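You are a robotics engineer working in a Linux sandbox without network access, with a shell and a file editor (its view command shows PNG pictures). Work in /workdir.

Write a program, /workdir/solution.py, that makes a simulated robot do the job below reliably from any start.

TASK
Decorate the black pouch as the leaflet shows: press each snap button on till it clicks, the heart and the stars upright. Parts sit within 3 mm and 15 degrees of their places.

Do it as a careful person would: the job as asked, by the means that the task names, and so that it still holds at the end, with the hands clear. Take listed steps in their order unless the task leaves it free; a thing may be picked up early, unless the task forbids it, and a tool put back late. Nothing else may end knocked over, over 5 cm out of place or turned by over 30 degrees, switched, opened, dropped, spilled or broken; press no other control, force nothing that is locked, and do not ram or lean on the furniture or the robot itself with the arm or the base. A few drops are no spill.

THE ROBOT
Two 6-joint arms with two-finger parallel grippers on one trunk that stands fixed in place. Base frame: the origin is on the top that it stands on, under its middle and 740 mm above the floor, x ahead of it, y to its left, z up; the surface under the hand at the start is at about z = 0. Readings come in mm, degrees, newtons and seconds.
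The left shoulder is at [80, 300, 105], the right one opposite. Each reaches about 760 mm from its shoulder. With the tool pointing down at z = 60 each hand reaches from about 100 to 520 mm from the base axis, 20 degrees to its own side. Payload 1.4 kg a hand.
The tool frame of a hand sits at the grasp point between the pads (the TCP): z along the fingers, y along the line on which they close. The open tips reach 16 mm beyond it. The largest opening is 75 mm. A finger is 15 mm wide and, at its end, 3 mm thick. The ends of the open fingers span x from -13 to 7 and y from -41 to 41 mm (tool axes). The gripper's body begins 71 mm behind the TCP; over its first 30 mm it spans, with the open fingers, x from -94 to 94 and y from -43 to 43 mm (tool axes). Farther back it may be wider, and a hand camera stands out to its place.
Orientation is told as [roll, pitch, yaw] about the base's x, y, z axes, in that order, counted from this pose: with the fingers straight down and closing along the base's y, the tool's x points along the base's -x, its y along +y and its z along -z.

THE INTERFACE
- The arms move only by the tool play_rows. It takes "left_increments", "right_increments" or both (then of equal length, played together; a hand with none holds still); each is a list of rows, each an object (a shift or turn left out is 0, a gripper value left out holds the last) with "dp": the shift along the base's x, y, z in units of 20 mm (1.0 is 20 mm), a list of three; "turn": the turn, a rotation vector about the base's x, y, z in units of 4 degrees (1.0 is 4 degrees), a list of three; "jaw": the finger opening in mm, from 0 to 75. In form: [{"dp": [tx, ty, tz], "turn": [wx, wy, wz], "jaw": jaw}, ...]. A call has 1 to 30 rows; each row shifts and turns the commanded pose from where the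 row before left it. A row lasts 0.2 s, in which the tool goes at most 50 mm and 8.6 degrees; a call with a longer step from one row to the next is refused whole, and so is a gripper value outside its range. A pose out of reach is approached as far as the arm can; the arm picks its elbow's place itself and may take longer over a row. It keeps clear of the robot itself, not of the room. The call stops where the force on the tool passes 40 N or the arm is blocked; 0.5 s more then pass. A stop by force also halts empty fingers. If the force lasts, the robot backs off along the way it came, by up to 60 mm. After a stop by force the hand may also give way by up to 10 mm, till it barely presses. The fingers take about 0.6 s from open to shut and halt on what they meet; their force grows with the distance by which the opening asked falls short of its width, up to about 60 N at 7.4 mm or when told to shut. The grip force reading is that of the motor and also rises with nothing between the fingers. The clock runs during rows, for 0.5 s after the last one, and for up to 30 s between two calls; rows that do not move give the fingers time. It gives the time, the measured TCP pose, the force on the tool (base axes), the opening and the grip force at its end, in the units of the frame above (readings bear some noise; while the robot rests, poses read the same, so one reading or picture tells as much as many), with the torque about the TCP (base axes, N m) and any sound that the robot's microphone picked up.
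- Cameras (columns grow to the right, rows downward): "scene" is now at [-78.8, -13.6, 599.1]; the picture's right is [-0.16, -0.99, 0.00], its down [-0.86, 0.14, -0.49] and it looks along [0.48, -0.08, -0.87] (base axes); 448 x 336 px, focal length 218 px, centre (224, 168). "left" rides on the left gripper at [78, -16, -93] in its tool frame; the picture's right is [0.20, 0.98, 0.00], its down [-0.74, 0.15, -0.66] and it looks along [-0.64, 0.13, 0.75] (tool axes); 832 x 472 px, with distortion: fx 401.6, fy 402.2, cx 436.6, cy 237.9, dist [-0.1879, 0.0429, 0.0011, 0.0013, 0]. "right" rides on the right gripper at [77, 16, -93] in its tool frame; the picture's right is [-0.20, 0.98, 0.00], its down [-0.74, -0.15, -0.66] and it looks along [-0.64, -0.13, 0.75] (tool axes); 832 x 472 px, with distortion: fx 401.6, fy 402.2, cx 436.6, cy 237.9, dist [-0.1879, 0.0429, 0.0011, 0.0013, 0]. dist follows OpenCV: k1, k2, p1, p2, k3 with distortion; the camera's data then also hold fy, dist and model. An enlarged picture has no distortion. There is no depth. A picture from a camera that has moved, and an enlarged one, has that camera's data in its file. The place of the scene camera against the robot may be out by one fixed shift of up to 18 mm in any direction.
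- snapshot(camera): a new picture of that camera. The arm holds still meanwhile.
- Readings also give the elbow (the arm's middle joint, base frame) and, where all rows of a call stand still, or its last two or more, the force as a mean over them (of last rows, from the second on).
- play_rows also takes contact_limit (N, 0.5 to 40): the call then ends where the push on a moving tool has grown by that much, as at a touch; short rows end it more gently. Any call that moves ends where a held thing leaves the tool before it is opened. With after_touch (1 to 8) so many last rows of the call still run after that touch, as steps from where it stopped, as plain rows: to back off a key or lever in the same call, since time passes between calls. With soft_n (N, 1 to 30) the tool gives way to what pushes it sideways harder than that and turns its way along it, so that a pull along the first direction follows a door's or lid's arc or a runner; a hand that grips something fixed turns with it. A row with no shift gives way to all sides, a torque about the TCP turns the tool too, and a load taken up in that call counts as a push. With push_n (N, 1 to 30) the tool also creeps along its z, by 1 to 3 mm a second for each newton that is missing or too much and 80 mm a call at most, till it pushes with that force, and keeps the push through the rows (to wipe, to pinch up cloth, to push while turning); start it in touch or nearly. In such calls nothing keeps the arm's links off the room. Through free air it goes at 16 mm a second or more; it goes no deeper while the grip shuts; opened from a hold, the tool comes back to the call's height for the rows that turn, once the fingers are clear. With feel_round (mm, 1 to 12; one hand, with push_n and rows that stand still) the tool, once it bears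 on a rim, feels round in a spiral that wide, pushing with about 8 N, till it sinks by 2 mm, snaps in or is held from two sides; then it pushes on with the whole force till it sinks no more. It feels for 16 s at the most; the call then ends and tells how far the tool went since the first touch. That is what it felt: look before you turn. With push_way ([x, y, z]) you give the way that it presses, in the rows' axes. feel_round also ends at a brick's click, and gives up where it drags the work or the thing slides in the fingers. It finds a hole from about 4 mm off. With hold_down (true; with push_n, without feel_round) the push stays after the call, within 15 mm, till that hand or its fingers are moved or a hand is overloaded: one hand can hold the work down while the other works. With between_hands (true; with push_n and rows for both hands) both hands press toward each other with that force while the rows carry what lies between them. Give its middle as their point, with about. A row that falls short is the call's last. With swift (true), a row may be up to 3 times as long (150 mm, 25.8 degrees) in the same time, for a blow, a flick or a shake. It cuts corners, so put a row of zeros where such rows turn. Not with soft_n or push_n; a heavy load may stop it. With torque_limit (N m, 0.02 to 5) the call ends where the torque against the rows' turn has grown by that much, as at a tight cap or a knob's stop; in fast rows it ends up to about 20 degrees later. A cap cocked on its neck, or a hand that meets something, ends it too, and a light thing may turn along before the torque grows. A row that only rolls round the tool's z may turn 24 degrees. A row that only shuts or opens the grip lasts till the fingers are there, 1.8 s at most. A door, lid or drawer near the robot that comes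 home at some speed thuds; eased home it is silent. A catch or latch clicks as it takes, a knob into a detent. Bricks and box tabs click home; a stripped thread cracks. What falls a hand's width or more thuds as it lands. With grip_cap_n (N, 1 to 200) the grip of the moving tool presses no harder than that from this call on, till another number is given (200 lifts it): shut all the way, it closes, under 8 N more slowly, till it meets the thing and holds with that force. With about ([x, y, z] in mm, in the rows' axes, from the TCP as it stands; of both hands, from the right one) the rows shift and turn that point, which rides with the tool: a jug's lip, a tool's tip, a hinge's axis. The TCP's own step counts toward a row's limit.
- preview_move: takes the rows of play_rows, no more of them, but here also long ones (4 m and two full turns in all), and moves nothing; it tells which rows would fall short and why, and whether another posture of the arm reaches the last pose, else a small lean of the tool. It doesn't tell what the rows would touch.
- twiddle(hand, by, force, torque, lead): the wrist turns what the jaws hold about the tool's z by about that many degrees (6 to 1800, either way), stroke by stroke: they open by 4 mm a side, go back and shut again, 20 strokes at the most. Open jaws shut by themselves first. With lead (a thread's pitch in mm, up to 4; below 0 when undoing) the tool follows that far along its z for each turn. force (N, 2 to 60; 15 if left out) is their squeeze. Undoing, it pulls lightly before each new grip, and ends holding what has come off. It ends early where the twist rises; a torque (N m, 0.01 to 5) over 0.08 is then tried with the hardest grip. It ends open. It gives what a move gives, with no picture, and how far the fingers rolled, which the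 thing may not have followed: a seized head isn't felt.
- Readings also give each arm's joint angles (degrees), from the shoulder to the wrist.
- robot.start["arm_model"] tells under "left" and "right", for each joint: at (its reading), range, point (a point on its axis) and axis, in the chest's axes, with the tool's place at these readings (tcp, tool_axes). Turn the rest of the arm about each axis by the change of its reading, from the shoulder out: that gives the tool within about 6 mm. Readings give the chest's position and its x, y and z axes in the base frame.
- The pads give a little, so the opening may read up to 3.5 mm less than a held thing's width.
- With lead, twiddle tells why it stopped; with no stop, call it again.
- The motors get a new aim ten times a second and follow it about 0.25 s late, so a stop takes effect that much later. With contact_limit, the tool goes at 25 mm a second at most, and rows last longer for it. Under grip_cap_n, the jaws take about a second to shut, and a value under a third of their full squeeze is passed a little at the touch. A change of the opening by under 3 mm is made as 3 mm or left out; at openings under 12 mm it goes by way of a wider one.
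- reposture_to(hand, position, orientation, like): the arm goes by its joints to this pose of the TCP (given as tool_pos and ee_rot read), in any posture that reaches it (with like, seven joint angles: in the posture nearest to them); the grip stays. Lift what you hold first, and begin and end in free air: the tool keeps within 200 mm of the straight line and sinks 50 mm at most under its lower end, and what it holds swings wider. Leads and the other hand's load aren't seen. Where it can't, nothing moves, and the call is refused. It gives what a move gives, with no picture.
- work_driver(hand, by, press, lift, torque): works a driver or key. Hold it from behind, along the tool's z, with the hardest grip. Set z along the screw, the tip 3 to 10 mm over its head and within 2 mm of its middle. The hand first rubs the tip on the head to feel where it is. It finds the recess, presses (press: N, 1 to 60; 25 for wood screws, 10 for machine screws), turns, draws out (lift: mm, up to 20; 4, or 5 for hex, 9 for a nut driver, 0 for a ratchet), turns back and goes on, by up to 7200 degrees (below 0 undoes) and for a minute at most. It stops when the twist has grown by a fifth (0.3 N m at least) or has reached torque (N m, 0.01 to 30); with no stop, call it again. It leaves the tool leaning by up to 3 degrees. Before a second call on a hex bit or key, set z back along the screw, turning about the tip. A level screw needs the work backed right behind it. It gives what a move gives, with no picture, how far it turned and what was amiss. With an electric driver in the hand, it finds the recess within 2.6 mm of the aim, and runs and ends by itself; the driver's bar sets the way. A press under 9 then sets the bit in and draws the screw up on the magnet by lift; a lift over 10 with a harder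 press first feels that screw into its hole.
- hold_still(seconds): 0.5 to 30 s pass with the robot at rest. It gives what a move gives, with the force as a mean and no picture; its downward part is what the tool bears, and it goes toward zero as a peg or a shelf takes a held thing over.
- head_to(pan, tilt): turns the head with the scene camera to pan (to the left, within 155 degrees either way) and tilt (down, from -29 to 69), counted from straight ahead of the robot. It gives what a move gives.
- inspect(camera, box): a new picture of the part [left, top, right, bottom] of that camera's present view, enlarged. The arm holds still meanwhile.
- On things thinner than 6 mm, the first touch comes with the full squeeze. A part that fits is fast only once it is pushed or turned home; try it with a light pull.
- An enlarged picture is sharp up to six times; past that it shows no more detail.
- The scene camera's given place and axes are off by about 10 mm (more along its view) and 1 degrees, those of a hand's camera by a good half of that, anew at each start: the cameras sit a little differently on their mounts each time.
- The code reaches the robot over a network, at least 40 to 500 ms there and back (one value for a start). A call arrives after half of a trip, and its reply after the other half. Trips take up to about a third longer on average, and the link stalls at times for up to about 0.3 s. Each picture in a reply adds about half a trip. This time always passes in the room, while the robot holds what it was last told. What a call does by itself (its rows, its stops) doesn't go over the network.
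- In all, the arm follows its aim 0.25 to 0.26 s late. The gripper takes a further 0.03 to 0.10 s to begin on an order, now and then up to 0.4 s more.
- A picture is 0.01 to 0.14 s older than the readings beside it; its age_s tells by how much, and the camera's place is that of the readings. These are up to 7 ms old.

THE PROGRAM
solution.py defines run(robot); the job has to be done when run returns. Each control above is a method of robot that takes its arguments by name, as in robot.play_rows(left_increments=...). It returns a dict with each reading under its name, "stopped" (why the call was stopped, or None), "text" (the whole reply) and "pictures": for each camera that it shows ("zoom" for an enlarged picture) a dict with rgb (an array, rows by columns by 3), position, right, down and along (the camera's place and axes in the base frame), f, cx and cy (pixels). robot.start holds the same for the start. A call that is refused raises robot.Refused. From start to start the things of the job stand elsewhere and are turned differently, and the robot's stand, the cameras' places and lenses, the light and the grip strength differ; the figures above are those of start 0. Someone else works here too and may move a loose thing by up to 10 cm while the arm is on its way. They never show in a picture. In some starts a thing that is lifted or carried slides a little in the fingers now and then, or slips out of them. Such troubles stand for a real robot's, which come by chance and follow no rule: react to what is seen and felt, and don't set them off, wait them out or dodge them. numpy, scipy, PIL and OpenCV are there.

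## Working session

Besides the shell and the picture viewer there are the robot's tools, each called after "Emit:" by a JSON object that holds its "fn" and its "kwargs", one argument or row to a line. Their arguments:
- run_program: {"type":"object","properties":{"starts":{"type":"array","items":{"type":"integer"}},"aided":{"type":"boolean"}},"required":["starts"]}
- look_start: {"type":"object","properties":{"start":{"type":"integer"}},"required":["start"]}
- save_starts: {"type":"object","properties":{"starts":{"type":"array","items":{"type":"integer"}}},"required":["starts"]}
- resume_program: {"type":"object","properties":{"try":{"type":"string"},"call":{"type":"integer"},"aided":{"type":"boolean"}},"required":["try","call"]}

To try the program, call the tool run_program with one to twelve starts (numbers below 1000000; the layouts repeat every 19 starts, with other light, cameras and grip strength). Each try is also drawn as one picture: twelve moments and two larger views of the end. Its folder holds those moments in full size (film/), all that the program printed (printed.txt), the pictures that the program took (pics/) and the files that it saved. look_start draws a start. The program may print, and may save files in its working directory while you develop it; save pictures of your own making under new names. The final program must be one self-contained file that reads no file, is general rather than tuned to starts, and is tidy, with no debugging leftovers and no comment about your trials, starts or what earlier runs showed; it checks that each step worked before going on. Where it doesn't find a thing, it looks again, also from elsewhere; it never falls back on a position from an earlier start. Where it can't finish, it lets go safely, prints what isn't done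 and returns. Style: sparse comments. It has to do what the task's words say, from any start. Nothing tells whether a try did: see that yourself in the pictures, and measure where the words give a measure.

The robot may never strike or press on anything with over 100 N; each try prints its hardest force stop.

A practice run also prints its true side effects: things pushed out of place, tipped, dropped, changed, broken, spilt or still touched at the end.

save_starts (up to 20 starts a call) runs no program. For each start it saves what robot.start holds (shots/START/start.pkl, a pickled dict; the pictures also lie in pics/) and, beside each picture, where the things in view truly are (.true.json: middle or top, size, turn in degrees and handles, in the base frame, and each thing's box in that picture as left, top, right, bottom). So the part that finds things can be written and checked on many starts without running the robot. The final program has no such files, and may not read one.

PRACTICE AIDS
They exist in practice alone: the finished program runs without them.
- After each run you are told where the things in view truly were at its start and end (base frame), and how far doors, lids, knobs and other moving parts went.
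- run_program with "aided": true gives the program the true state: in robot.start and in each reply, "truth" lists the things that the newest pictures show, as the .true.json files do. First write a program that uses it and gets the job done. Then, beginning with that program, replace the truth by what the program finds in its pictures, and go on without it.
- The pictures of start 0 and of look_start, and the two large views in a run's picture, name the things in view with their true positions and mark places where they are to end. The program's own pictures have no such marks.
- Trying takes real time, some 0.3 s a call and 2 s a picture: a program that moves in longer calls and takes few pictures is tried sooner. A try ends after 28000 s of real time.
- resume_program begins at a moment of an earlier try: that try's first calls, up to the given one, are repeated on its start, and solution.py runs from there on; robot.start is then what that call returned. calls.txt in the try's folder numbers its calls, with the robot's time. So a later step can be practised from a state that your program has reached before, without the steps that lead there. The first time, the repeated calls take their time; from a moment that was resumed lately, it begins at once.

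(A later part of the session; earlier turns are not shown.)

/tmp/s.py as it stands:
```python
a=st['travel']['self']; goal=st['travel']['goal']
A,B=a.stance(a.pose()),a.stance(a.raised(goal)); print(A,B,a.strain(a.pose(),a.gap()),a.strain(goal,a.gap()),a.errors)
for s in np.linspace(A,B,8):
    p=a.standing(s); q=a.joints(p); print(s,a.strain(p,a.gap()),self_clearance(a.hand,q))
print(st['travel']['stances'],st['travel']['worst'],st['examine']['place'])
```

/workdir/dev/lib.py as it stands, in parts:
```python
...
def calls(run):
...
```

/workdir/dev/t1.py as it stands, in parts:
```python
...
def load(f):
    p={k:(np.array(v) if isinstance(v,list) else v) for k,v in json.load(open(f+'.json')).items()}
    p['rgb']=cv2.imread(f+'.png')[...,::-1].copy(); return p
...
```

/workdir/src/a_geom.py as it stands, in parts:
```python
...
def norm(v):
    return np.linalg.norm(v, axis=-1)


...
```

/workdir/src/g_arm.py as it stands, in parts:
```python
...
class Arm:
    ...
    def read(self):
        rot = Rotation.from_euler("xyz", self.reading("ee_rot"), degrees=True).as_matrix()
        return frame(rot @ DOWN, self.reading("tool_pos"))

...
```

```bash
cd /workdir && cat src/g_arm.py src/h_plan.py
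```

```text
# ---------------------------------------------------------------- an arm with its camera

TRAVEL = 64.0
BARRED = 100.0


class Setback(Exception):
    """A step didn't go as it should; it may be tried again."""


TROUBLES = (Setback, ValueError, cv2.error)


def stance_of(hand, q):
    """Azimuth and radius of the hand's root, height of the TCP, pitch, sway and roll."""
    *_, root, tool = links(hand, q)
    return np.array([q[0], norm((root - foot(hand))[:2]), tool[2, 3], q[1:4].sum() - 180, q[4], q[5]])


def stance_pose(hand, stance):
    azimuth, radius, height, pitch, sway, roll = stance
    rot = rz(azimuth) @ ry(pitch) @ rx(sway) @ rz(roll) @ DOWN
    place = foot(hand) + rz(azimuth)[:, 0] * radius + rot @ TCP
    return frame(rot, (*place[:2], height))


def detours(a, b):
    """Ways from one stance to another, the plainest first."""
    yield [a, b]
    height = max(a[2], b[2], TRAVEL)
    for radius in (260, 220, 300, 190):
        for ease in (1, 0):
            drawn = [np.array([s[0], radius, height, 0, 0, s[5] * ease]) for s in (a, b)]
            yield [a, (drawn[0] + drawn[1]) / 2, b]
            yield [a, *drawn, b]
    chance = np.random.default_rng(0)
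    for _ in range(200):
        aside = chance.normal(0, [22, 50, 15, 8, 4, 20])
        aside[2] = abs(aside[2])
        yield [a, a + aside, b + aside, b]
        yield [a, (a + b) / 2 + aside, b]


def stances_along(stances):
    for a, b in zip(stances, stances[1:]):
        yield from np.linspace(a, b, 4 + int((np.abs(b - a) / [3, 15, 15, 6, 6, 10]).max()))


def between(a, b, t):
    return frame(turn(t * turn_of(b @ inv(a))) @ a[:3, :3], a[:3, 3] + t * (b[:3, 3] - a[:3, 3]))


def rows_along(poses):
    return [{"dp": ((b[:3, 3] - a[:3, 3]) / 20).tolist(), "turn": (turn_of(b @ inv(a)) / 4).tolist()}
            for a, b in zip(poses, poses[1:])]


def squeeze(room, ample, most=10):
    """A cost that grows as some room shrinks from ample to none."""
    return BARRED - room if room < 0 else most * max(0.0, 1 - room / ample) ** 2


class Link:
    """The robot and its latest readings."""

    def __init__(self, robot):
        self.robot, self.state = robot, robot.start
        self.snaps, self.popped = 0, False

    def call(self, control, **arguments):
        try:
            self.state = getattr(self.robot, control)(**arguments)
        except self.robot.Refused as refusal:
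            raise Setback(f"a move was refused: {refusal}") from None
        # A stud snaps as it goes home, and pops if it comes out again.
        heard = str(self.state.get("heard"))
        net = heard.count("snap") - heard.count("pop")
        self.snaps, self.popped = self.snaps + net, net < 0 or (self.popped and net == 0)
        return self.state

    def picture(self, camera, box=None):
        if box is None:
            return View(self.robot.snapshot(camera=camera)["pictures"][camera])
        return View(self.robot.inspect(camera=camera, box=[int(v) for v in box])["pictures"]["zoom"])


class Arm:
    """Poses are true ones unless named read; the errors of the readings are learnt from what the camera sees."""

    def __init__(self, link, room, hand):
        self.link, self.room, self.hand = link, room, hand
        self.errors = np.zeros(8)
        self.sights = []
        self.lens = View(link.robot.start["pictures"][hand])
        self.eye = self.eye_read = inv(self.read()) @ self.lens.pose
        self.balance = np.ones(3)
        self.home = self.neighbour = None
        self.balks, self.setbacks = [], 0
        self.held = self.width = None
        self.surety = 0.0

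    def reading(self, name):
        return self.link.state[f"{self.hand}_{name}"]

    def gap(self):
        return self.reading("finger_gap")

    def read(self):
        rot = Rotation.from_euler("xyz", self.reading("ee_rot"), degrees=True).as_matrix()
        return frame(rot @ DOWN, self.reading("tool_pos"))

    def true(self, q, errors=None):
        errors = self.errors if errors is None else errors
        return shifted(tool_at(self.hand, q + errors[:6]), (*errors[6:], 0))

    def joints(self, pose):
        """What the joints read when the tool is truly at a pose."""
        q = joints_for(self.hand, shifted(pose, (*-self.errors[6:], 0)))
        return None if q is None else q - self.errors[:6]

    def joints_now(self):
        azimuth, shoulder, _, elbow, wrist, sway, roll = self.reading("joint angles")
        q, side = joints_for(self.hand, self.read()), SIDE[self.hand]
        return np.array([-side * azimuth, shoulder, elbow, wrist, side * (sway - 90), side * roll]) if q is None else q

    def pose(self):
        return self.true(self.joints_now())

    def camera(self):
        return self.pose() @ self.eye

    def learn(self, thing, key, flat=False, place=None):
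        """Note a thing's pose in the camera's frame: its origin is at the table's height, and it lies
        where it lay at other sights with that key, near the place where the scene camera saw it."""
        self.sights = self.sights[:4] + self.sights[4:][-30:] + [(self.joints_now(), self.eye @ thing, key, flat, place)]

        def misses(errors):
            out, last = [], {}
            for q, held, key, flat, place in self.sights:
                pose = self.true(q, errors) @ held
                before, last[key] = last.get(key, pose), pose
                out += [pose[2, 3] * (1 if flat else 0.6), *(pose - before)[:2, 3]]
                if flat:
                    out += [*(pose[:2, 2] * 130), (pose[:3, 0] @ before[:3, 1]) * 130]
                if place is not None:
                    out += [*(pose[:2, 3] - place[:2]) * 0.25]
            return np.array(out)

        self.errors = settle(misses, self.errors, [1.5, 2, 2, 2, 2, 2, 12, 12], 1.2, 4)

    # ---- where it can go

    def strain(self, pose, gap=40.0):
        """How ill a pose suits the arm; BARRED or more if it can't or mustn't go there."""
        q = self.joints(pose)
        if q is None:
            return 3 * BARRED
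        low, high = JOINT_RANGE[self.hand].T
        cost = squeeze(np.minimum(q - low, high - q).min() - 2, 6) + squeeze(q[2] - 30, 35) + squeeze(q[1] + 42, 8)
        if cost >= BARRED:
            return cost
        centres, radii = bulk(self.hand, q + self.errors[:6], gap)
        centres[:, :2] += self.errors[6:]
        heights, cluttered = (centres[:, 2] - radii)[:-4], (self.room.at(self.room.open, centres) < radii)[:-4]
        beside = norm(centres[:, None] - self.neighbour[0]) - self.neighbour[1]
        astray = (self.room.at(self.room.outside, centres) + radii)[norm((centres - foot(self.hand))[:, :2]) > 370]
        margin = max([-4.0] + [needed for balk, needed in self.balks if np.abs(q - balk).max() < 14])
        return (cost + squeeze(self_clearance(self.hand, q) - margin, 29, 48) + squeeze(self.room.clearance(centres, radii) - 4, 30)
                + squeeze(heights.min() - 3, 20) + squeeze(heights[cluttered].min(initial=99) - 17, 31, 38)
                + squeeze((beside.min(1) - radii).min() - 25, 40) + squeeze(90 - astray.max(initial=0), 40))

    def reluctance(self):
        """A cost for an arm that keeps failing at the present step."""
        return 12.0 * max(0, self.setbacks - 1)

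    def stance(self, pose):
        q = self.joints(pose)
        if q is None:
            raise Setback("a pose is out of reach")
        return stance_of(self.hand, q + self.errors[:6])

    def standing(self, stance):
        return shifted(stance_pose(self.hand, stance), (*self.errors[6:], 0))

    def raised(self, pose, height=TRAVEL):
        """A pose at least that high over the given one, drawn in or leant where the arm needs it."""
        if pose[2, 3] >= height:
            return pose
        out = unit((pose[:3, 3] - foot(self.hand)) * [1, 1, 0])
        choices = [(abs(inward) / 15 + abs(lean) / 4, frame(turn(lean * np.cross(out, UP)) @ pose[:3, :3], (*(pose[:2, 3] - inward * out[:2]), height)))
                   for inward in (0, 15, 30, -15) for lean in (0, 6, 12, -6)]
        if self.strain(choices[0][1]) < 3:
            return choices[0][1]
        return min(choices, key=lambda choice: choice[0] + self.strain(choice[1]))[1]

    def route(self, goal):
        """The stances by which the hand gets to a goal, and the worst strain on the way beyond that of its ends."""
        ends = max(self.strain(self.pose(), self.gap()), self.strain(goal, self.gap()))
        best = np.inf, None
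        for count, stances in enumerate(detours(self.stance(self.pose()), self.stance(goal))):
            worst = 0.0
            for stance in stances_along(stances):
                worst = max(worst, self.strain(self.standing(stance), self.gap()))
                if worst >= best[0] - 1:
                    break
            else:
                best = worst, stances
            if best[0] < ends + 3 or (count > 15 and best[0] < BARRED / 4):
                break
        return best[1], best[0] if best[0] > ends + 3 else 0.0

    # ---- moving

    def play(self, rows, **options):
        for k in range(0, len(rows), 30):
            snaps = self.link.snaps
            reply = self.link.call("play_rows", **{f"{self.hand}_increments": rows[k:k + 30]}, **options)
            if self.link.snaps > snaps and self.width and not options:
                raise Setback("the held button snapped in before or after the push")
            if reply["stopped"]:
                raise Setback(f"the {self.hand} arm stopped: {reply['stopped']}")
            if "out of reach" in reply["text"]:
                q = self.joints_now()
                self.balks.append((q, min(self_clearance(self.hand, q) + 3, 20)))
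                raise Setback(f"the {self.hand} arm fell short of a pose")

    def aims(self, path, step):
        """Read poses along path(t), t from 0 to 1, about step mm apart, easing in and out."""
        marks = [path(t) for t in np.linspace(0, 1, 13)]
        size = max(max(norm(b[:3, 3] - a[:3, 3]) / step, norm(turn_of(b @ inv(a))) / 7) for a, b in zip(marks, marks[1:]))
        count = max(1, int(np.ceil(12 * size)))
        weights = np.r_[0.4, np.ones(count), 0.4] if count > 2 else np.ones(count)
        joints = [self.joints(path(t)) for t in np.cumsum(weights) / weights.sum()]
        if any(q is None for q in joints):
            raise Setback("a pose is out of reach")
        return [tool_at(self.hand, q) for q in joints]

    def glide(self, goal, step=12.0):
        start = self.pose()
        self.play(rows_along([self.read()] + self.aims(lambda t: between(start, goal, t), step)) + [{}])

    def climb(self, goal):
        """Go up to a pose, anew while the hand stays well below it, as it does after a push."""
        for _ in range(4):
            self.glide(goal)
            if self.pose()[2, 3] > goal[2, 3] - 7:
                return

    def rise(self):
        if self.pose()[2, 3] < TRAVEL - 6:
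            self.climb(self.raised(self.pose()))

    def travel(self, goal, jaw=None):
        """Go over everything on the table to a goal, or to the travelling height above it."""
        self.rise()
        stances, worst = self.route(self.raised(goal))
        if worst >= BARRED:
            raise Setback(f"there is no clear way for the {self.hand} arm")
        poses = [self.read()]
        for a, b in zip(stances, stances[1:]):
            poses += self.aims(lambda t: self.standing(a + t * (b - a)), 32.0)
        rows = rows_along(poses) + [{}]
        if jaw is not None:
            rows[0]["jaw"] = float(jaw)
        self.play(rows)

    def reach(self, goal, near, tries=3):
        """Come at a pose along the fingers, with the same run-up each time, so that the joints' slack is the same.
        near is for each of the tool's axes. Gives the pose at which the hand has met something, or None."""
        shorts = [0.0]
        for k in range(tries):
            start = self.pose()
            aim = goal if k == 0 else between(start, goal, 0.8)
            behind = aim @ frame(None, (0, 0, -9))
            poses = self.aims(lambda t: between(start, behind, t), 12.0) + self.aims(lambda t: between(behind, aim, t), 4.0)
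            self.play(rows_along([self.read()] + poses) + [{}])
            end = self.pose()
            miss = (inv(end) @ goal)[:3, 3]
            stalled = k > 0 and sum(shorts) + miss[2] > 9 and miss[2] > 0.6 * shorts[-1]
            shorts.append(miss[2])
            if miss[2] > 1 and (self.reading("wrist_force")[2] > 6 or stalled):
                self.glide(end @ frame(None, (0, 0, -sum(shorts))))
                return end
            if (np.abs(miss) < near).all():
                break
        return None

    def creep(self, base, height, near, tries=12):
        """Come down to a height over a pose, each joint from the same side every time, so that its slack is
        the same; near is for the tool's x, since trim can see to its y."""
        goal = shifted(base, height * UP)
        low, high, q = self.joints(base), self.joints(shifted(base, 8 * UP)), self.joints(goal)
        if low is None or high is None or q is None:
            raise Setback("a pose is out of reach")
        back = np.sign(high - low) * np.clip(np.abs(high - low), 0.9, 3.0)
        back[[0, 4, 5]] = 0.7, -1.2, 1.5
        for k in range(tries):
            start, now = self.pose(), self.joints_now()
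            aim = now + (q - now) * (0.7 if k > 1 else 1)
            lead = self.aims(lambda t: between(start, self.true(aim + back), t), 12.0)
            self.play(rows_along([self.read()] + lead + [tool_at(self.hand, aim + t * back) for t in (1, 0.5, 0.15, 0)]) + [{}])
            miss = np.abs((inv(self.pose()) @ goal)[:3, 3])
            if (miss < np.array([near * (1 + k / 8), 1.5, 1.2 + near])).all():
                return

    def trim(self, sideways, near=0.12):
        """Shift the fingers along their closing line by the roll alone, which has little slack."""
        goal = self.joints_now()[5] + np.degrees(-sideways / TCP[0])
        for _ in range(5):
            q = self.joints_now()
            if abs(goal - q[5]) < np.degrees(near / TCP[0]):
                return
            self.play(rows_along([tool_at(self.hand, q), tool_at(self.hand, np.r_[q[:5], goal])]))

    def jaw(self, opening):
        self.play([{"jaw": float(opening)}, {}])

    def push(self, force, rows):
        self.play([{}] * rows, push_n=force, push_way=[0, 0, -1])

    def ease(self):
        """Take the load off after a push, which leaves a soft arm's command far below the hand."""
        for _ in range(5):
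            force, height = self.reading("wrist_force")[2], self.pose()[2, 3]
            if force < 3:
                return
            self.play([{"dp": [0, 0, min(force, 6) / 15]}, {}])
            if self.pose()[2, 3] > height + 1.5:
                return

    def back_off(self):
        """Go straight back from what lies between the fingers."""
        goal = self.pose() @ frame(None, (0, 0, -20))
        self.climb(min(goal, shifted(self.pose(), 20 * UP), key=lambda pose: self.strain(pose, self.gap()) >= BARRED))

    def let_go(self):
        """Open before easing off, since pads that still grip can draw a stud out."""
        self.jaw(max(self.width, self.gap()) + 7)
        self.held = self.width = None
        self.ease()
        self.back_off()

    # ---- seeing

    def look(self):
        return self.link.picture(self.hand)

    def zoom(self, point, half):
        """An enlarged picture round a point in the camera's frame, half mm high to each side."""
        lens = self.lens
        size = np.array([lens.size[0] / lens.size[1], 1]) * max(half * lens.f[0] / point[2], lens.size[1] / 12)
        size *= min(1, (lens.size[1] - 2) / 2 / size[1])
        middle = np.clip(lens.project(point), size, lens.size - size)
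        return self.link.picture(self.hand, np.r_[middle - size, middle + size])


# ---------------------------------------------------------------- choosing how to hold a button and where to take it

SPINS = range(0, 360, 18)
TILTS = (0, -9, 9, -18, 18, -27, 27, -35, 35, -42, 42)
OPENING = 13.0
EYE = (78, 0, -93)


def holds(kind, upright):
    """Where the pads may meet a button: turn of their line, the point between them, the width there."""
    if kind == "heart":
        slanting = [(way - side * 47.4, np.array([side * 2.6, 2.4, 7.5]), 23.8) for side in (-1, 1) for way in (0, 180)]
        return [(spin, np.array([0, 5.5, 7.5]), 27.2) for spin in (90, 270)] + ([] if upright else slanting)
    if kind == "star":
        return [(spin + way, rz(spin) @ [0, 4.4, 7.5], 27.0) for spin in range(0, 360, 72) for way in (90, 270)]
    return [(spin, np.array([0, 0, 7.5]), 20.0) for spin in SPINS]


def fingertips(gap):
    return np.concatenate([finger(FINGER_END[:4], gap, side) for side in (-1, 1)])


def on_edge(pose):
    return 60 < lean_of(pose) < 120


def falls_back(lean):
    """A cost for letting go of a button so far over that it falls on its face."""
    return 3.0 * np.clip(lean - 99, 0, 25)


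def plainness(kind, eye):
    """How well a button shows from a place in its frame; 0.5 is enough to measure it."""
    facing = unit(eye - SHAPES[kind].middle)[2]
    return {"heart": max(facing, -0.7 * facing), "star": abs(facing)}.get(kind, facing + 0.5)


def lowest_tip(held, gap):
    """The fingertips' height over the stud's end of a button held at that pose in the tool's frame."""
    return apply(inv(held), fingertips(gap))[:, 2].min()


def drawn_back(kind, button, grasp, width):
    """How far a grasp has to be drawn back to keep the fingertips off the table, and later off the pouch."""
    lowest = {"heart": 2.6, "star": 1.8}.get(kind, 3.2)
    floor = apply(button, SHAPES[kind].hull)[:, 2].min()
    tips = apply(grasp, fingertips(width + OPENING))
    back = (floor + lowest - 0.3 - apply(button, tips)[:, 2].min()) / -(button @ grasp)[2, 2]
    return max(0.0, back, (lowest + 0.2 - tips[:, 2].min()) / -grasp[2, 2] if lean_of(button) < 35 else 0.0)


def grasps(kind, button):
    """The ways to take a button as it lies: (price, the tool in the button's frame, width, a name for like ways)."""
    upright = lean_of(button) < 35
    depth, weight = (11.5, 0.25) if SHAPES[kind] is ROUND else (10.5, 0.5)
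    for spin, middle, width in holds(kind, upright):
        for tilt in TILTS if upright else range(-180, 180, 8):
            rot = rz(spin) @ ry(tilt) @ DOWN
            axes = button[:3, :3] @ rot
            slant, skew = angle(axes[:, 2], -UP), abs(angle(axes[:, 1], UP) - 90)
            if slant > 43 or skew > 24:
                continue
            grasp = frame(rot, middle - rot @ [np.clip(1 - tilt * upright / 9, -2.5, 2.5), 0, depth])
            back = drawn_back(kind, button, grasp, width)
            price = weight * back ** 2 + (skew / 7) ** 2 + (min(abs(tilt), 30) / 14) ** 2 + (slant / 25) ** 2
            if upright and kind == "star":
                price += (tilt / 8) ** 2
            if not upright:
                price += 30 * np.clip(0.5 - plainness(kind, apply(grasp, EYE)), 0, 0.7)
            yield price, grasp @ frame(None, (0, 0, -back)), width, (spin % (SHAPES[kind].period or 1), tilt, round(back))


def seats(step):
    """The button's poses on the pouch that will do, with the stud's end on top of the socket, and their prices."""
    kind = STEPS[step][0]
    spins = {"heart": (0, -5, 5), "star": range(0, 360, 72)}.get(kind, SPINS)
    return [(3.0 * (kind == "heart" and spin != 0), frame(rz(spin), SOCKETS[step])) for spin in spins]


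def crowding(tool, gap, things):
    """A cost for fingers that come near things, given as place and radius."""
    tips = apply(tool, np.r_[fingertips(gap), [(-11, s * (gap / 2 + 4), 6) for s in (-1, 1)]])
    room = min((norm((tips - place)[:, :2]).min() - radius for place, radius in things), default=99)
    return squeeze(max(room, 0), 7) + 5 * max(0, min(-room, 4))


def best_seat(arm, step, held, width, pouch, seated):
    """The cost and the seat that suit an arm best, with a button held at that pose in the tool's frame."""
    others = [(apply(pouch, SOCKETS[k]), 10 if SHAPES[STEPS[k][0]] is ROUND else 14) for k in seated]
    marks = apply(pouch, np.delete(SOCKETS, step, 0))
    best = 3 * BARRED, None
    for price, seat in seats(step):
        tool = pouch @ seat @ inv(held)
        # Far out the arm is so soft that a push shoves the stud sideways.
        cost = price + arm.strain(tool, width) + max(0, norm((tool[:3, 3] - foot(arm.hand))[:2]) - 420) / 6
        if cost < min(best[0], BARRED):
            hover = shifted(tool, 20 * UP)
            ahead, aside, _ = apply(inv(hover), marks).T
            shown = (arm.lens.shows(arm.lens.project(apply(inv(hover @ arm.eye), marks)), 30) & (np.abs(aside) > -1.2 * ahead - 10)).sum()
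            cost += (arm.strain(hover, width) + crowding(tool, width + 7, others) + 0.4 * (9 - shown)
                     + (arm.joints(tool)[5] / 70) ** 2)
            best = min(best, (cost, seat), key=lambda choice: choice[0])
    return best


def resting(kind, rot, place):
    """A button's pose with its middle over a place and its lowest point on the table."""
    shape = SHAPES[kind]
    return frame(rot, (*(place - rot @ shape.middle)[:2], -(shape.hull @ rot[2]).min()))
```

```bash
cd /workdir && ls runs | tail -30; cat dev/rep.py; cat dev/sum.py; python dev/sum.py runs/037* 2>&1 | tail -14
```

```text
035_start41
035_start42
035_start43
035_start44
035_start6
035_start7
036_start37
036_start46
036_start47
036_start48
036_start49
036_start50
036_start51
036_start52
036_start53
036_start54
036_start55
036_start6
037_start56
037_start57
037_start58
037_start59
037_start60
037_start61
037_start62
037_start63
037_start64
037_start65
037_start66
037_start67
exec(open('dev/lib.py').read())
L=pickle.load(open(sys.argv[1]+'/log.pkl','rb')); a,b=(int(sys.argv[2]),int(sys.argv[3])) if len(sys.argv)>2 else (0,9999); n=0; only=sys.argv[4].split(',') if len(sys.argv)>4 else None
f=lambda x,d=1:np.array2string(np.round(np.asarray(x,float),d),separator=' ',max_line_width=300,formatter={'float_kind':lambda v:'%g'%(v+0)})
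truth=[]
for name,k,r in L[1:]:
    if not name.startswith('note'):
        n+=1; truth=r.get('truth') or truth
        if a<=n<=b and (r.get('stopped') or 'out of reach' in r.get('text','')): print(n,'STOP',r['stopped'])
        continue
    t=name[5:]
    if not a<=n<=b or (only and t not in only): continue
    if t=='fingers': print(n,t,k['h'],round(k['share'],2))
    elif t=='pouch': print(n,t,k['h'][0],round(k['q'],1),f(twist(k['cam']@inv(k['pose']))))
    elif t=='measure': print(n,t,k['h'][0],k['kind'],round(k['q'],2),k['pose'] is not None and (f((k['cam']@k['pose'])[:3,3]),round(lean_of(k['cam']@k['pose']))))
    elif t=='grasp': print(n,t,k['h'][0],round(k['cost'],1),'tilt',round(angle(k['grasp'][:3,2],-UP)),'q',f(joints_for(k['h'],k['button']@k['grasp']),0))
    elif t=='fit': print(n,t,round(k['q'],2),'d',f((inv(k['fingers'][0])@k['pose']-inv(k['fingers'][0])@k['prior'])[:3,3]),f(turn_of(inv(k['fingers'][0])@k['pose']@inv(k['prior'])@k['fingers'][0])),'at',f(apply(inv(k['fingers'][0])@k['pose'],(0,0,7.5))),'gap',k['fingers'][1])
    elif t=='shut': print(n,t,f(k['miss']),k['gap'])
    elif t=='aimed': print(n,t,f(k['miss'][:3,3],2))
    elif t=='attempt': print(n,t,round(k['deeper'],1))
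    elif t=='push': print(n,t,k['force'],round(k['z'],1),f(k['F'],0),'SNAP' if 'snap' in k['text'] else '')
    elif t=='touch': print(n,t,f(twist(k['stud'])),round(k['deeper'],1))
    elif t=='relay': print(n,t,k['kind'],k['h'][0],'cost',round(k['cost'],1),'lean',round(k['lean']),'->',round(lean_of(k['button'])),f(k['button'][:3,3],0))
    elif t=='setback': print(n,t,k['step'],k['text'][-200:])
    elif t=='topple': print(n,t,k['h'][0],round(k['cost'],1),f(k['button'][:3,3]),f(k['button'][:3,2],2))
    elif t=='snapped': print(n,t,k['step'])
    elif t=='confirm': print(n,t,k['kind'],k['button'] is not None and f(twist(inv(k['seat'])@k['button'])))
    elif t=='seat': print(n,t,{a:(round(b,1) if isinstance(b,float) else b) for a,b in k.items()})
exec(open('dev/lib.py').read())
f=lambda x,d=1:np.array2string(np.round(np.asarray(x,float),d),separator=' ',max_line_width=300,formatter={'float_kind':lambda v:'%g'%(v+0)})
for run in sys.argv[1:]:
    print(run,end=''); line=''
    for n,name,k,r,pic in calls(run):
        if name=='note:grasp': line+=' [%d %s %s c%.0f]'%(n,k['kind'][:3],k['h'][0],k['cost']) if k['cost']>12 else ' [%s%s]'%(k['kind'][:3],k['h'][0].upper())
        if name=='note:attempt' and k['deeper']: line+=' d%.1f'%k['deeper']
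        if name=='note:push': line+=' %.1f%s'%(k['z'],'S' if 'snap' in k['text'] else '')
        if name=='note:relay': line+=' RELAY'
        if name=='note:measure' and k['q']<.8: line+=' m%.2f'%k['q']
        if name=='note:fit' and k['q']<.75: line+=' f%d:%.2f'%(n,k['q'])
        if name=='note:pouch' and k['q']<5: line+=' p%d:%.1f'%(n,k['q'])
        if name=='note:setback': line+=' !!%d %s!!'%(n,k['text'][-45:])
        if name=='note:confirm':
            o=None if k['button'] is None else twist(inv(k['seat'])@k['button'])
            if o is None or norm(o[:2])>1.5: line+=' CONF'+('None' if o is None else f(o))
    print(line)
runs/037_start56 m0.53 m0.55 m0.56 m0.55 m0.55 m0.54 [heaR] -2.8S m0.42 m0.44 [staR] -3.5S [staR] RELAY f137:0.56 !!137 the star button has slipped!! [staR] -3.1S [redR] -3.7S [oraR] -2.2S [yelR] RELAY [yelR] -3.7S [313 gre r c17] -3.1S [teaR] -1.8 -1.9 d-1.5 -0.7 -0.8 d-1.7 -2.5S [bluR] -3.8S [purR] [purR] -3.5S
runs/037_start57 [heaR] -4.5S [staR] -4.1S [staR] -3.5S [redR] -4.3S [oraR] -4.1S [yelR] [yelR] -4.0S [greR] -4.5S [teaR] -4.2S [bluR] -3.0S [352 pur l c22] RELAY [purR] [purR] -4.1S
runs/037_start58 [heaL] [heaL] -3.5S [77 sta l c15] [83 sta l c18] -3.6S CONF[-0.3 1.9 1.2 0.2 1.2 -1.2] [staL] -3.1S [redL] -4.3S [180 ora r c23] RELAY [oraL] [oraL] -4.2S [yelL] -3.6S [greL] -3.5S [teaL] -2.8S [bluR] -4.9S [purL] -4.6S
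runs/037_start59 [30 hea l c26] f35:0.71 RELAY [heaL] -3.7S [staL] -4.0S [staL] -4.2S [redL] -4.0S [oraL] [oraL] -3.0S [yelL] -2.6S [greL] -3.6S [teaL] p325:4.5 -3.1S [bluL] -4.0S [purL] -3.3 -5.3S
runs/037_start60 [37 hea r c26] -3.3 -4.6 d-2.1 -0.9 -2.3 d-2.1 -0.9 -2.9 d-1.9 -1.1 -3.9S m0.43 [147 sta r c12] -3.5S [staL] -3.5S [redL] -4.6S [oraR] -4.6S [yelL] -4.2S [greL] -3.3S [teaL] -2.3S [bluL] [bluL] -2.2S [purL] -4.9S
runs/037_start61 [27 hea l c18] -3.8S [staL] -4.1S [staL] -4.1S [redL] -4.2S [oraL] -4.2S [yelL] -3.7S [greL] [greL] -4.4S [268 tea l c27] -2.8S [bluL] -2.6S [purL] -4.9S
runs/037_start62 [26 hea r c33] RELAY [heaR] -3.5S [staR] -3.9S [staR] -3.2S [redR] -3.8S [oraR] -4.1S [yelL] -2.8S [greR] [greR] -4.1S [teaR] -3.5S [bluR] -3.9S [363 pur l c14] -2.6S
runs/037_start63 [38 hea r c32] RELAY [heaL] [heaL] -3.6S m0.41 [staL] -3.5S [staL] -3.7S [167 red l c67] p181:3.2 -1.9 -4.9S p192:4.3 [oraL] -3.5S [yelL] -2.5S [greL] [greL] -2.6S [teaL] p311:4.5 -2.1S [bluL] -4.2S [purL] -4.2S
runs/037_start64 [37 hea r c30] RELAY [heaL] [heaL] -3.7S m0.44 m0.66 [104 sta l c40] RELAY [staL] -3.8S m0.46 m0.46 m0.46 m0.47 m0.44 m0.45 m0.45 m0.46 m0.47 m0.44 m0.45 m0.41 m0.43 m0.47 m0.45 m0.47 [staL] -3.7S [redL] -3.8S [oraL] -2.7S [yelL] -3.9S [378 gre r c22] RELAY [greL] [greL] -4.2S [teaL] -5.2S [bluL] [bluL] -2.1 -3.1 CONF[-1 1.2 1.3 -1.1 -1.1 0] [purL] -4.3S
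runs/037_start65 [heaL] -3.3S [staR] -3.0S m0.42 [staR] RELAY [staR] -3.7S [redL] -2.8S [213 ora r c19] -3.8S [yelL] [yelL] -3.1S [greL] [greL] -3.1S [teaL] -4.3S [bluL] -3.5S [393 pur l c14] p409:4.4 -2.8S p423:4.8
runs/037_start66 [heaR] -4.3S [staR] -3.5S [staL] -3.5S [redL] -4.2S [oraL] -2.7S [yelL] -3.8S [greL] -4.6S [teaL] -5.5S [bluR] -2.4S [purL] -2.3S
runs/037_start67 [29 hea r c15] -3.2S m0.43 [staL] -4.9S [staR] -4.1S [155 red l c13] -4.2S [oraR] [oraR] -4.4S [233 yel l c16] -4.0S [greR] -3.0S [teaR] [teaR] -2.7S [bluR] -1.7S [purL] -4.3S
```

```bash
cd /workdir && python dev/rep.py runs/037_start60 30 135; echo; python dev/rep.py runs/037_start64 440 520 aimed,attempt,push,touch,snapped,confirm,pouch,setback; ls runs/037_start60
```

```text
30 pouch r 8.4 [309.7 49 -0.5 -0.2 4.9 91]
32 pouch r 9.0 [327.6 68.6 0.1 0.2 0.5 90.8]
34 pouch r 11.4 [326.7 68.7 -0.2 0 0.5 92.1]
37 measure r heart 0.94 ('[427.7 -230 -2.5]', 17)
37 grasp r 25.7 tilt 9 q [-4 44 77 73 22 -54]
40 fit 0.94 d [1.2 -1.8 0.9] [3.4 -4.1 1.9] at [7.5 -1.7 36.7] gap 40.0
42 fit 0.91 d [0.6 0.8 0.1] [-3.2 2.9 -1.9] at [6.7 0.7 14.3] gap 40.0
48 shut [1.1 0.1 -1.2] 25.9
50 fit 0.95 d [-0.9 -0.9 0.4] [0.7 -2.2 -0.4] at [6.1 -0.2 14.1] gap 25.9
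56 pouch r 8.2 [322.7 82.8 0.7 0.4 0 92.6]
57 fit 0.95 d [0 -0.3 0.2] [1.4 1.1 0.6] at [6.5 -0.3 13.6] gap 25.9
59 pouch r 8.2 [323.2 82.5 0.8 0.3 0 92.8]
60 fit 0.94 d [-0.8 -0.1 1.2] [-0.5 -0.6 -0.3] at [6.2 -0.3 14] gap 25.9
60 attempt 0.0
65 aimed [-0.24 0.96 -2.51]
66 push 14 -3.3 [-1 2 10] 
67 push 24 -4.6 [-7 -1 22] 
69 pouch r 8.0 [323.3 82.8 -0.5 0.3 0.2 92.7]
70 fit 0.95 d [-0.2 0.3 0] [-1.2 -1.1 -0.7] at [6.6 -0.1 13.3] gap 25.9
70 touch [-0.1 -0.3 -1.5 -0.7 -0.1 -6] -1.6
76 pouch r 8.1 [322.3 83 0.9 0.2 0.1 93]
77 fit 0.95 d [-0.8 -0.3 1.3] [0.5 0.3 0.2] at [6.2 -0.2 13.9] gap 25.9
77 touch [-1.3 -0.7 11.4 0.2 0.2 -6.6] 12.6
80 pouch r 7.2 [323.8 81.7 0.5 0.2 0 92.7]
81 fit 0.94 d [-0.3 -0.2 0.6] [0.6 0.4 0.4] at [6.3 -0.3 13.8] gap 25.9
81 attempt -2.1
83 aimed [-0.46 -0.62 -2.51]
84 push 14 -0.9 [-2 1 10] 
85 push 24 -2.3 [-6 -2 19] 
87 pouch r 8.1 [323.3 82.7 -0.6 0.3 0.4 92.7]
88 fit 0.95 d [0.1 0.2 -0.1] [-1 0.1 -0.4] at [6.8 -0.1 13] gap 25.9
88 touch [-0.2 -0.7 -0.7 -2.6 -0.6 -6.1] -0.8
94 pouch r 8.5 [322.9 82.7 0.5 0.3 0.1 92.8]
95 fit 0.95 d [-1 -0.3 1.5] [0.5 -0.2 0] at [6.3 -0.2 13.8] gap 25.9
95 touch [0.1 -0.7 13.6 -0.9 -0.8 -6.5] 15.0
98 pouch r 7.9 [324.2 81.8 0.2 0.2 0.2 92.6]
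99 fit 0.94 d [-0.7 -0.2 1] [0.2 -0.5 0] at [6.1 -0.3 14.1] gap 25.9
99 attempt -2.1
106 aimed [0.19 -0.07 -1.91]
107 push 14 -0.9 [-4 0 10] 
108 push 30 -2.9 [-8 -3 22] 
110 pouch r 7.9 [323.6 83 -0.7 0.3 0.4 92.6]
111 fit 0.95 d [0 0.3 -0.3] [-1.6 -1.1 -0.6] at [6.7 -0.1 13.1] gap 25.9
111 touch [-0.3 -0.3 -1.3 -0.6 0.5 -4.1] -1.4
118 pouch r 7.9 [323.3 82.8 0.9 0.1 -0.2 92.7]
119 fit 0.95 d [-1 -0.4 1.5] [0.6 -0.2 0.1] at [6.1 -0.3 13.9] gap 25.9
119 touch [0.2 0.9 11.7 1.7 1.1 -4.1] 12.9
123 pouch r 8.2 [324.3 82.1 0.4 0.1 0.2 92.6]
124 fit 0.95 d [0.1 -0.2 0.3] [1 1.3 0.6] at [6.5 -0.3 13.5] gap 25.9
124 attempt -1.9
127 aimed [0.46 0.78 -1.58]
128 push 14 -1.1 [-2 2 10] 
129 push 30 -3.9 [-8 -3 23] SNAP
130 snapped 0

451 pouch l 8.8 [313.3 151.1 0.1 -0.3 0 -90.5]
452 attempt 0.0
456 aimed [0.1 -0.01 0.4]
457 push 14 -5.2 [3 -2 11] SNAP
458 snapped 7
462 pouch l 9.2 [313.3 151.3 0.1 -0.4 0.1 -90.4]
463 confirm teal [-0.5 0 1.1 0.3 -0.3 0]
496 pouch l 11.4 [314 149.1 0.3 -0.3 0.2 -90.4]
497 attempt 0.0
501 aimed [0.1 0.01 -1.08]
502 push 14 -2.1 [-4 2 12] 
503 push 24 -3.1 [-7 4 23] 
504 snapped 8
508 pouch l 10.5 [313 148.4 0.2 -0.4 0.1 -90.6]
509 confirm blue [-1 1.2 1.3 -1.1 -1.1 0]
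calls.txt
film
film.png
log.pkl
pics
printed.txt
solution.py
```

```bash
cd /workdir && cat dev/lib.py | head -40; cat > dev/t80.py <<'E'
exec(open('dev/lib.py').read())
for run in sys.argv[1:]:
    L=pickle.load(open(run+'/log.pkl','rb')); n=0; last=None; out=[]
    for name,k,r in L:
        if name.startswith('note'): continue
        tr=(r or {}).get('truth') if isinstance(r,dict) else None
        n+=1
        for t in tr or []:
            if 'pouch' in t.get('name',''):
                p=np.array(t.get('middle') or t.get('top'))[:2]
                if last is None or norm(p-last)>2.5: out.append('%d:(%.0f,%.0f)'%(n,*p)); last=p
    print(run[5:],' '.join(out))
E
python dev/t80.py runs/037* runs/036*
```

```text
import pickle,glob,sys,time,json
for f in sorted(glob.glob('src/[a-w]_*.py')): exec(open(f).read())
np.set_printoptions(precision=2, suppress=True, linewidth=200)
def read_pose(r,h): return frame(Rotation.from_euler('xyz',r[h+'_ee_rot'],degrees=True).as_matrix()@DOWN,r[h+'_tool_pos'])
def notes(run,tag):
    L=pickle.load(open(run+'/log.pkl','rb')); pics=[]
    for n,k,r in L:
        if r.get('pictures') and n!='start': pics.append(list(r['pictures'].values())[0])
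        if n=='note:'+tag: yield k,pics[-3:]
def overlay(v,pts,size=320,centre=None,half=None,text=''):
    px=v.project(pts); c=(px.max(0)+px.min(0))/2 if centre is None else centre; half=half or np.ptp(px,axis=0).max()*.65
    s=size/2/half; M=np.array([[s,0,size/2-s*c[0]],[0,s,size/2-s*c[1]]])
    im=cv2.warpAffine(v.rgb[...,::-1].astype(np.uint8),M,(size,size),flags=cv2.INTER_LINEAR)
    for a in px*s+M[:,2]: cv2.circle(im,tuple((a*16).round().astype(int).tolist()),14,(0,255,0) if 'star' in text or 'red' in text or 'heart' in text else (0,0,255),-1,cv2.LINE_AA,4)
    cv2.putText(im,text,(2,12),0,.42,(255,255,255),3); cv2.putText(im,text,(2,12),0,.42,(0,0,0),1); return im
def sheet(ims,cols,out='pics/a.png'):
    ims=list(ims)+[np.zeros_like(ims[0])]*(-len(ims)%cols)
    cv2.imwrite(out,np.vstack([np.hstack(ims[i:i+cols]) for i in range(0,len(ims),cols)]))
def truth_of(s):
    "all things known for a layout, from the saved starts and survey runs"
    out=[]
    def add(ts):
        for t in ts:
            if not any(o['name']==t['name'] and norm(np.array(o['centre'])-t['centre'])<8 for o in out): out.append(t)
    for f in glob.glob(f'shots/{s%19}/pics/*.true.json'): add(json.load(open(f))['things'])
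    for f in glob.glob(f'runs/01[789]_start{s%19}/log.pkl'):
        for n,k,r in pickle.load(open(f,'rb')): add(r.get('truth') or [])
    return out
def calls(run):
    "yield (n, name, args, reply, last picture)"
    L=pickle.load(open(run+'/log.pkl','rb')); n=0; pic=None
    for name,k,r in L[1:]:
        if not name.startswith('note'):
            n+=1
            if r.get('pictures'): pic=list(r['pictures'].values())[0]
        yield n,name,k,r,picTraceback (most recent call last):
  File "/workdir/dev/t80.py", line 10, in <module>
    p=np.array(t.get('middle') or t.get('top'))[:2]
      ~~~~~~~~~~~~~~~~~~~~~~~~~~~~~~~~~~~~~~~~~^^^^
IndexError: too many indices for array: array is 0-dimensional, but 1 were indexed
```

```bash
cd /workdir && sed -i "s/t.get('middle') or t.get('top')/t['centre']/" dev/t80.py && python dev/t80.py runs/037* runs/036*
```

```text
037_start56 1:(262,-156)
037_start57 1:(305,-140)
037_start58 1:(338,126)
037_start59 1:(255,210) 16:(312,173)
037_start60 1:(275,86) 25:(302,71) 368:(304,73)
037_start61 1:(305,160) 109:(307,158)
037_start62 1:(305,-40)
037_start63 1:(346,88) 251:(349,86)
037_start64 1:(305,160)
037_start65 1:(305,60) 243:(308,61)
037_start66 1:(305,60)
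037_start67 1:(328,-41)
036_start37 1:(262,-156)
036_start46 1:(305,60)
036_start47 1:(305,60)
036_start48 1:(328,-41) 368:(331,-42)
036_start49 1:(365,142)
036_start50 1:(255,60)
036_start51 1:(305,-240) 404:(308,-239)
036_start52 1:(334,-248)
036_start53 1:(305,60)
036_start54 1:(305,-140)
036_start55 1:(315,-95)
036_start6 1:(346,88)
```

```bash
cd /workdir && cat > dev/t81.py <<'E'
exec(open('dev/lib.py').read())
import collections
for run in sys.argv[1:]:
    try: it=list(calls(run))
    except Exception as e: continue
    out=[]
    for n,name,k,r,pic in it:
        if r.get('stopped'): out.append('%d:%s'%(n,r['stopped'][:50]))
        h=r.get('heard')
        if h and 'snap' not in str(h): out.append('%d:heard %s'%(n,h))
    if out: print(run[5:],' | '.join(out))
E
python dev/t81.py runs/03[3-7]* runs/02[5-9]* 2>&1 | cut -c1-260 | tail -60; cat dev/e13.py; cat dev/build.py
```

```text
034_start1 754:stopped in row 1 (left hand): the force on the too
034_start16 304:stopped in row 7 (right hand): the force on the to | 319:heard pop | 406:stopped in row 1 (right hand): the force on the to
028_start25 53:stopped in row 11 (right hand): the held thing lef
028_start26 532:stopped in row 1 (left hand): the force on the too
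029_start23 94:heard pop
029_start25 80:stopped in row 6 (left hand): the held thing left 
029_start26 425:heard pop
TROUBLES=(Exception,)
_run=run
def run(robot):
    robot=Spy(robot)
    seed=int(abs(robot.start['left_tool_pos'][2])*10+abs(robot.start['right_tool_pos'][0])*10); rng=np.random.default_rng(seed)
    mode='drop'; print(mode); done=set(); cur=[0]
    _take,_push_in,_confirm=Job.take,Job.push_in,Job.confirm
    def take(s,arm,kind,*a):
        _take(s,arm,kind,*a)
        if mode=='drop' and cur[0] not in done:
            done.add(cur[0]); spots=sorted(s.bare_spots(arm),key=lambda p:abs(norm(p-foot(arm.hand))-290)-min(s.room.at(s.room.open,p),90))
            for p in spots:
                rot=rz(heading(p-foot(arm.hand))+rng.uniform(-40,40))@ry(rng.choice([-1,1])*rng.uniform(20,40))@rx(rng.uniform(-25,25))@DOWN; goal=frame(rot,p+66*UP)
                if arm.strain(goal)<10: break
            arm.travel(goal); note('drop',kind=kind)
            try: arm.play([{'jaw':arm.gap()+6,'dp':[.3,.3,0]},{'dp':[.3,.3,0]},{'dp':[.3,.3,0]},{},{},{},{},{}])
            except Setback: pass
            raise Setback('dropped on purpose')
    def push_in(s,arm,base,forces):
        if mode=='pop' and cur[0] not in done:
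            done.add(cur[0])
            if not _push_in(s,arm,base,(1.5,)): s.link.snaps+=1; s.fake=True
            return True
        return _push_in(s,arm,base,forces)
    def confirm(s,arm,step):
        if getattr(s,'fake',False): s.fake=False; s.link.snaps-=1; s.link.popped=True
        return _confirm(s,arm,step)
    def decorate(s):
        s.insist(s.begin,0)
        for step in (0,1,3,7,8):
            cur[0]=step; s.start_step()
            try: s.insist(lambda: s.do_step(step),step)
            except Setback as e:
                print('GAVE UP',step,str(e)[-60:])
                if s.holder(): s.put_away(s.holder(),STEPS[step][0])
        print('seated',list(s.seated))
    Job.take,Job.push_in,Job.confirm,Job.decorate=take,push_in,confirm,decorate
    Job.finish=lambda s:None
    try: _run(robot)
    finally: dump()
"python dev/build.py [experiment]  ->  solution.py; without an experiment the notes are stripped"
import glob,sys,re,ast,builtins,symtable
s=''.join(open(f).read() for f in sorted(glob.glob('src/[a-w]_*.py')))
if len(sys.argv)>1: s+=open('dev/dbg.py').read()+open('dev/%s.py'%sys.argv[1]).read()
else: s=''.join(l for l in s.splitlines(True) if not l.lstrip().startswith('note('))
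open('solution.py','w').write(s)
G={}; exec(compile(s,'solution.py','exec'),G)
def walk(t):
    for y in t.get_symbols():
        if y.is_global() and y.is_referenced() and y.get_name() not in G and not hasattr(builtins,y.get_name()): print('undefined',y.get_name(),'in',t.get_name())
    for c in t.get_children(): walk(c)
walk(symtable.symtable(s,'s','exec'))
T=ast.parse(s); defined={n.name for n in ast.walk(T) if isinstance(n,ast.FunctionDef)}|{n.attr for n in ast.walk(T) if isinstance(n,ast.Attribute) and isinstance(n.ctx,ast.Store)}
for n in ast.walk(T):
    if isinstance(n,ast.Attribute) and isinstance(n.value,ast.Name) and n.value.id in('self','arm','other','view','room') and n.attr not in defined|{'SIZE','likeness','place'}: print('attr?',n.attr,n.lineno)
if len(sys.argv)==1:
    for name in sorted(defined|{k for k in G if k.isupper()}):
        if len(re.findall(r'\b%s\b'%name,s))<2 and name not in('run',): print('unused',name)
print(len(s.splitlines()),'lines')
```

```bash
cd /workdir && sed 's/for step in (0,1,3,7,8):/for step in (0,1):/' dev/e13.py > dev/e14.py && python dev/build.py e14 && cat dev/drops.py
```

```text
undefined place in top
2266 lines
exec(open('dev/lib.py').read())
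f=lambda x,d=0:np.array2string(np.round(np.asarray(x,float),d),separator=' ',max_line_width=300,formatter={'float_kind':lambda v:'%g'%(v+0)})
for run in sys.argv[1:]:
    L=list(calls(run)); line=''; truth=[]; on=False
    for i,(n,name,k,r,pic) in enumerate(L):
        if r.get('truth'): truth=r['truth']
        if name=='note:drop':
            on=True; line+='\n  %d DROP %s'%(n,k['kind']); kind=k['kind']
        if not on: continue
        if name=='note:measure':
            if k['pose'] is None or k['q']<.68: line+=' m%d:%.2f'%(n,k['q'])
            else:
                W=k['cam']@k['pose']; t=min((t for t in truth if 'snap' in t['name']),key=lambda t:norm(np.array(t['centre'][:2])-W[:2,3]))
                line+=' M%d:%.2f/%d(%d)'%(n,k['q'],lean_of(W),t['tilt'])
        if name=='note:grasp': line+=' G%s%.0f/%d'%(k['h'][0],k['cost'],angle(k['grasp'][:3,2],-UP))
        if name=='note:nograsp': line+=' NOGRASP'
        if name=='note:relay': line+=' R%d>%d'%(k['lean'],lean_of(k['button']))
        if name=='note:topple': line+=' T%.0f'%k['cost']
        if name=='note:setback' and 'purpose' not in k['text']: line+=' !%d %s!'%(n,k['text'][-28:].strip())
        if name=='note:snapped': line+=' OK'; on=False
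    print(run[5:],line)
```

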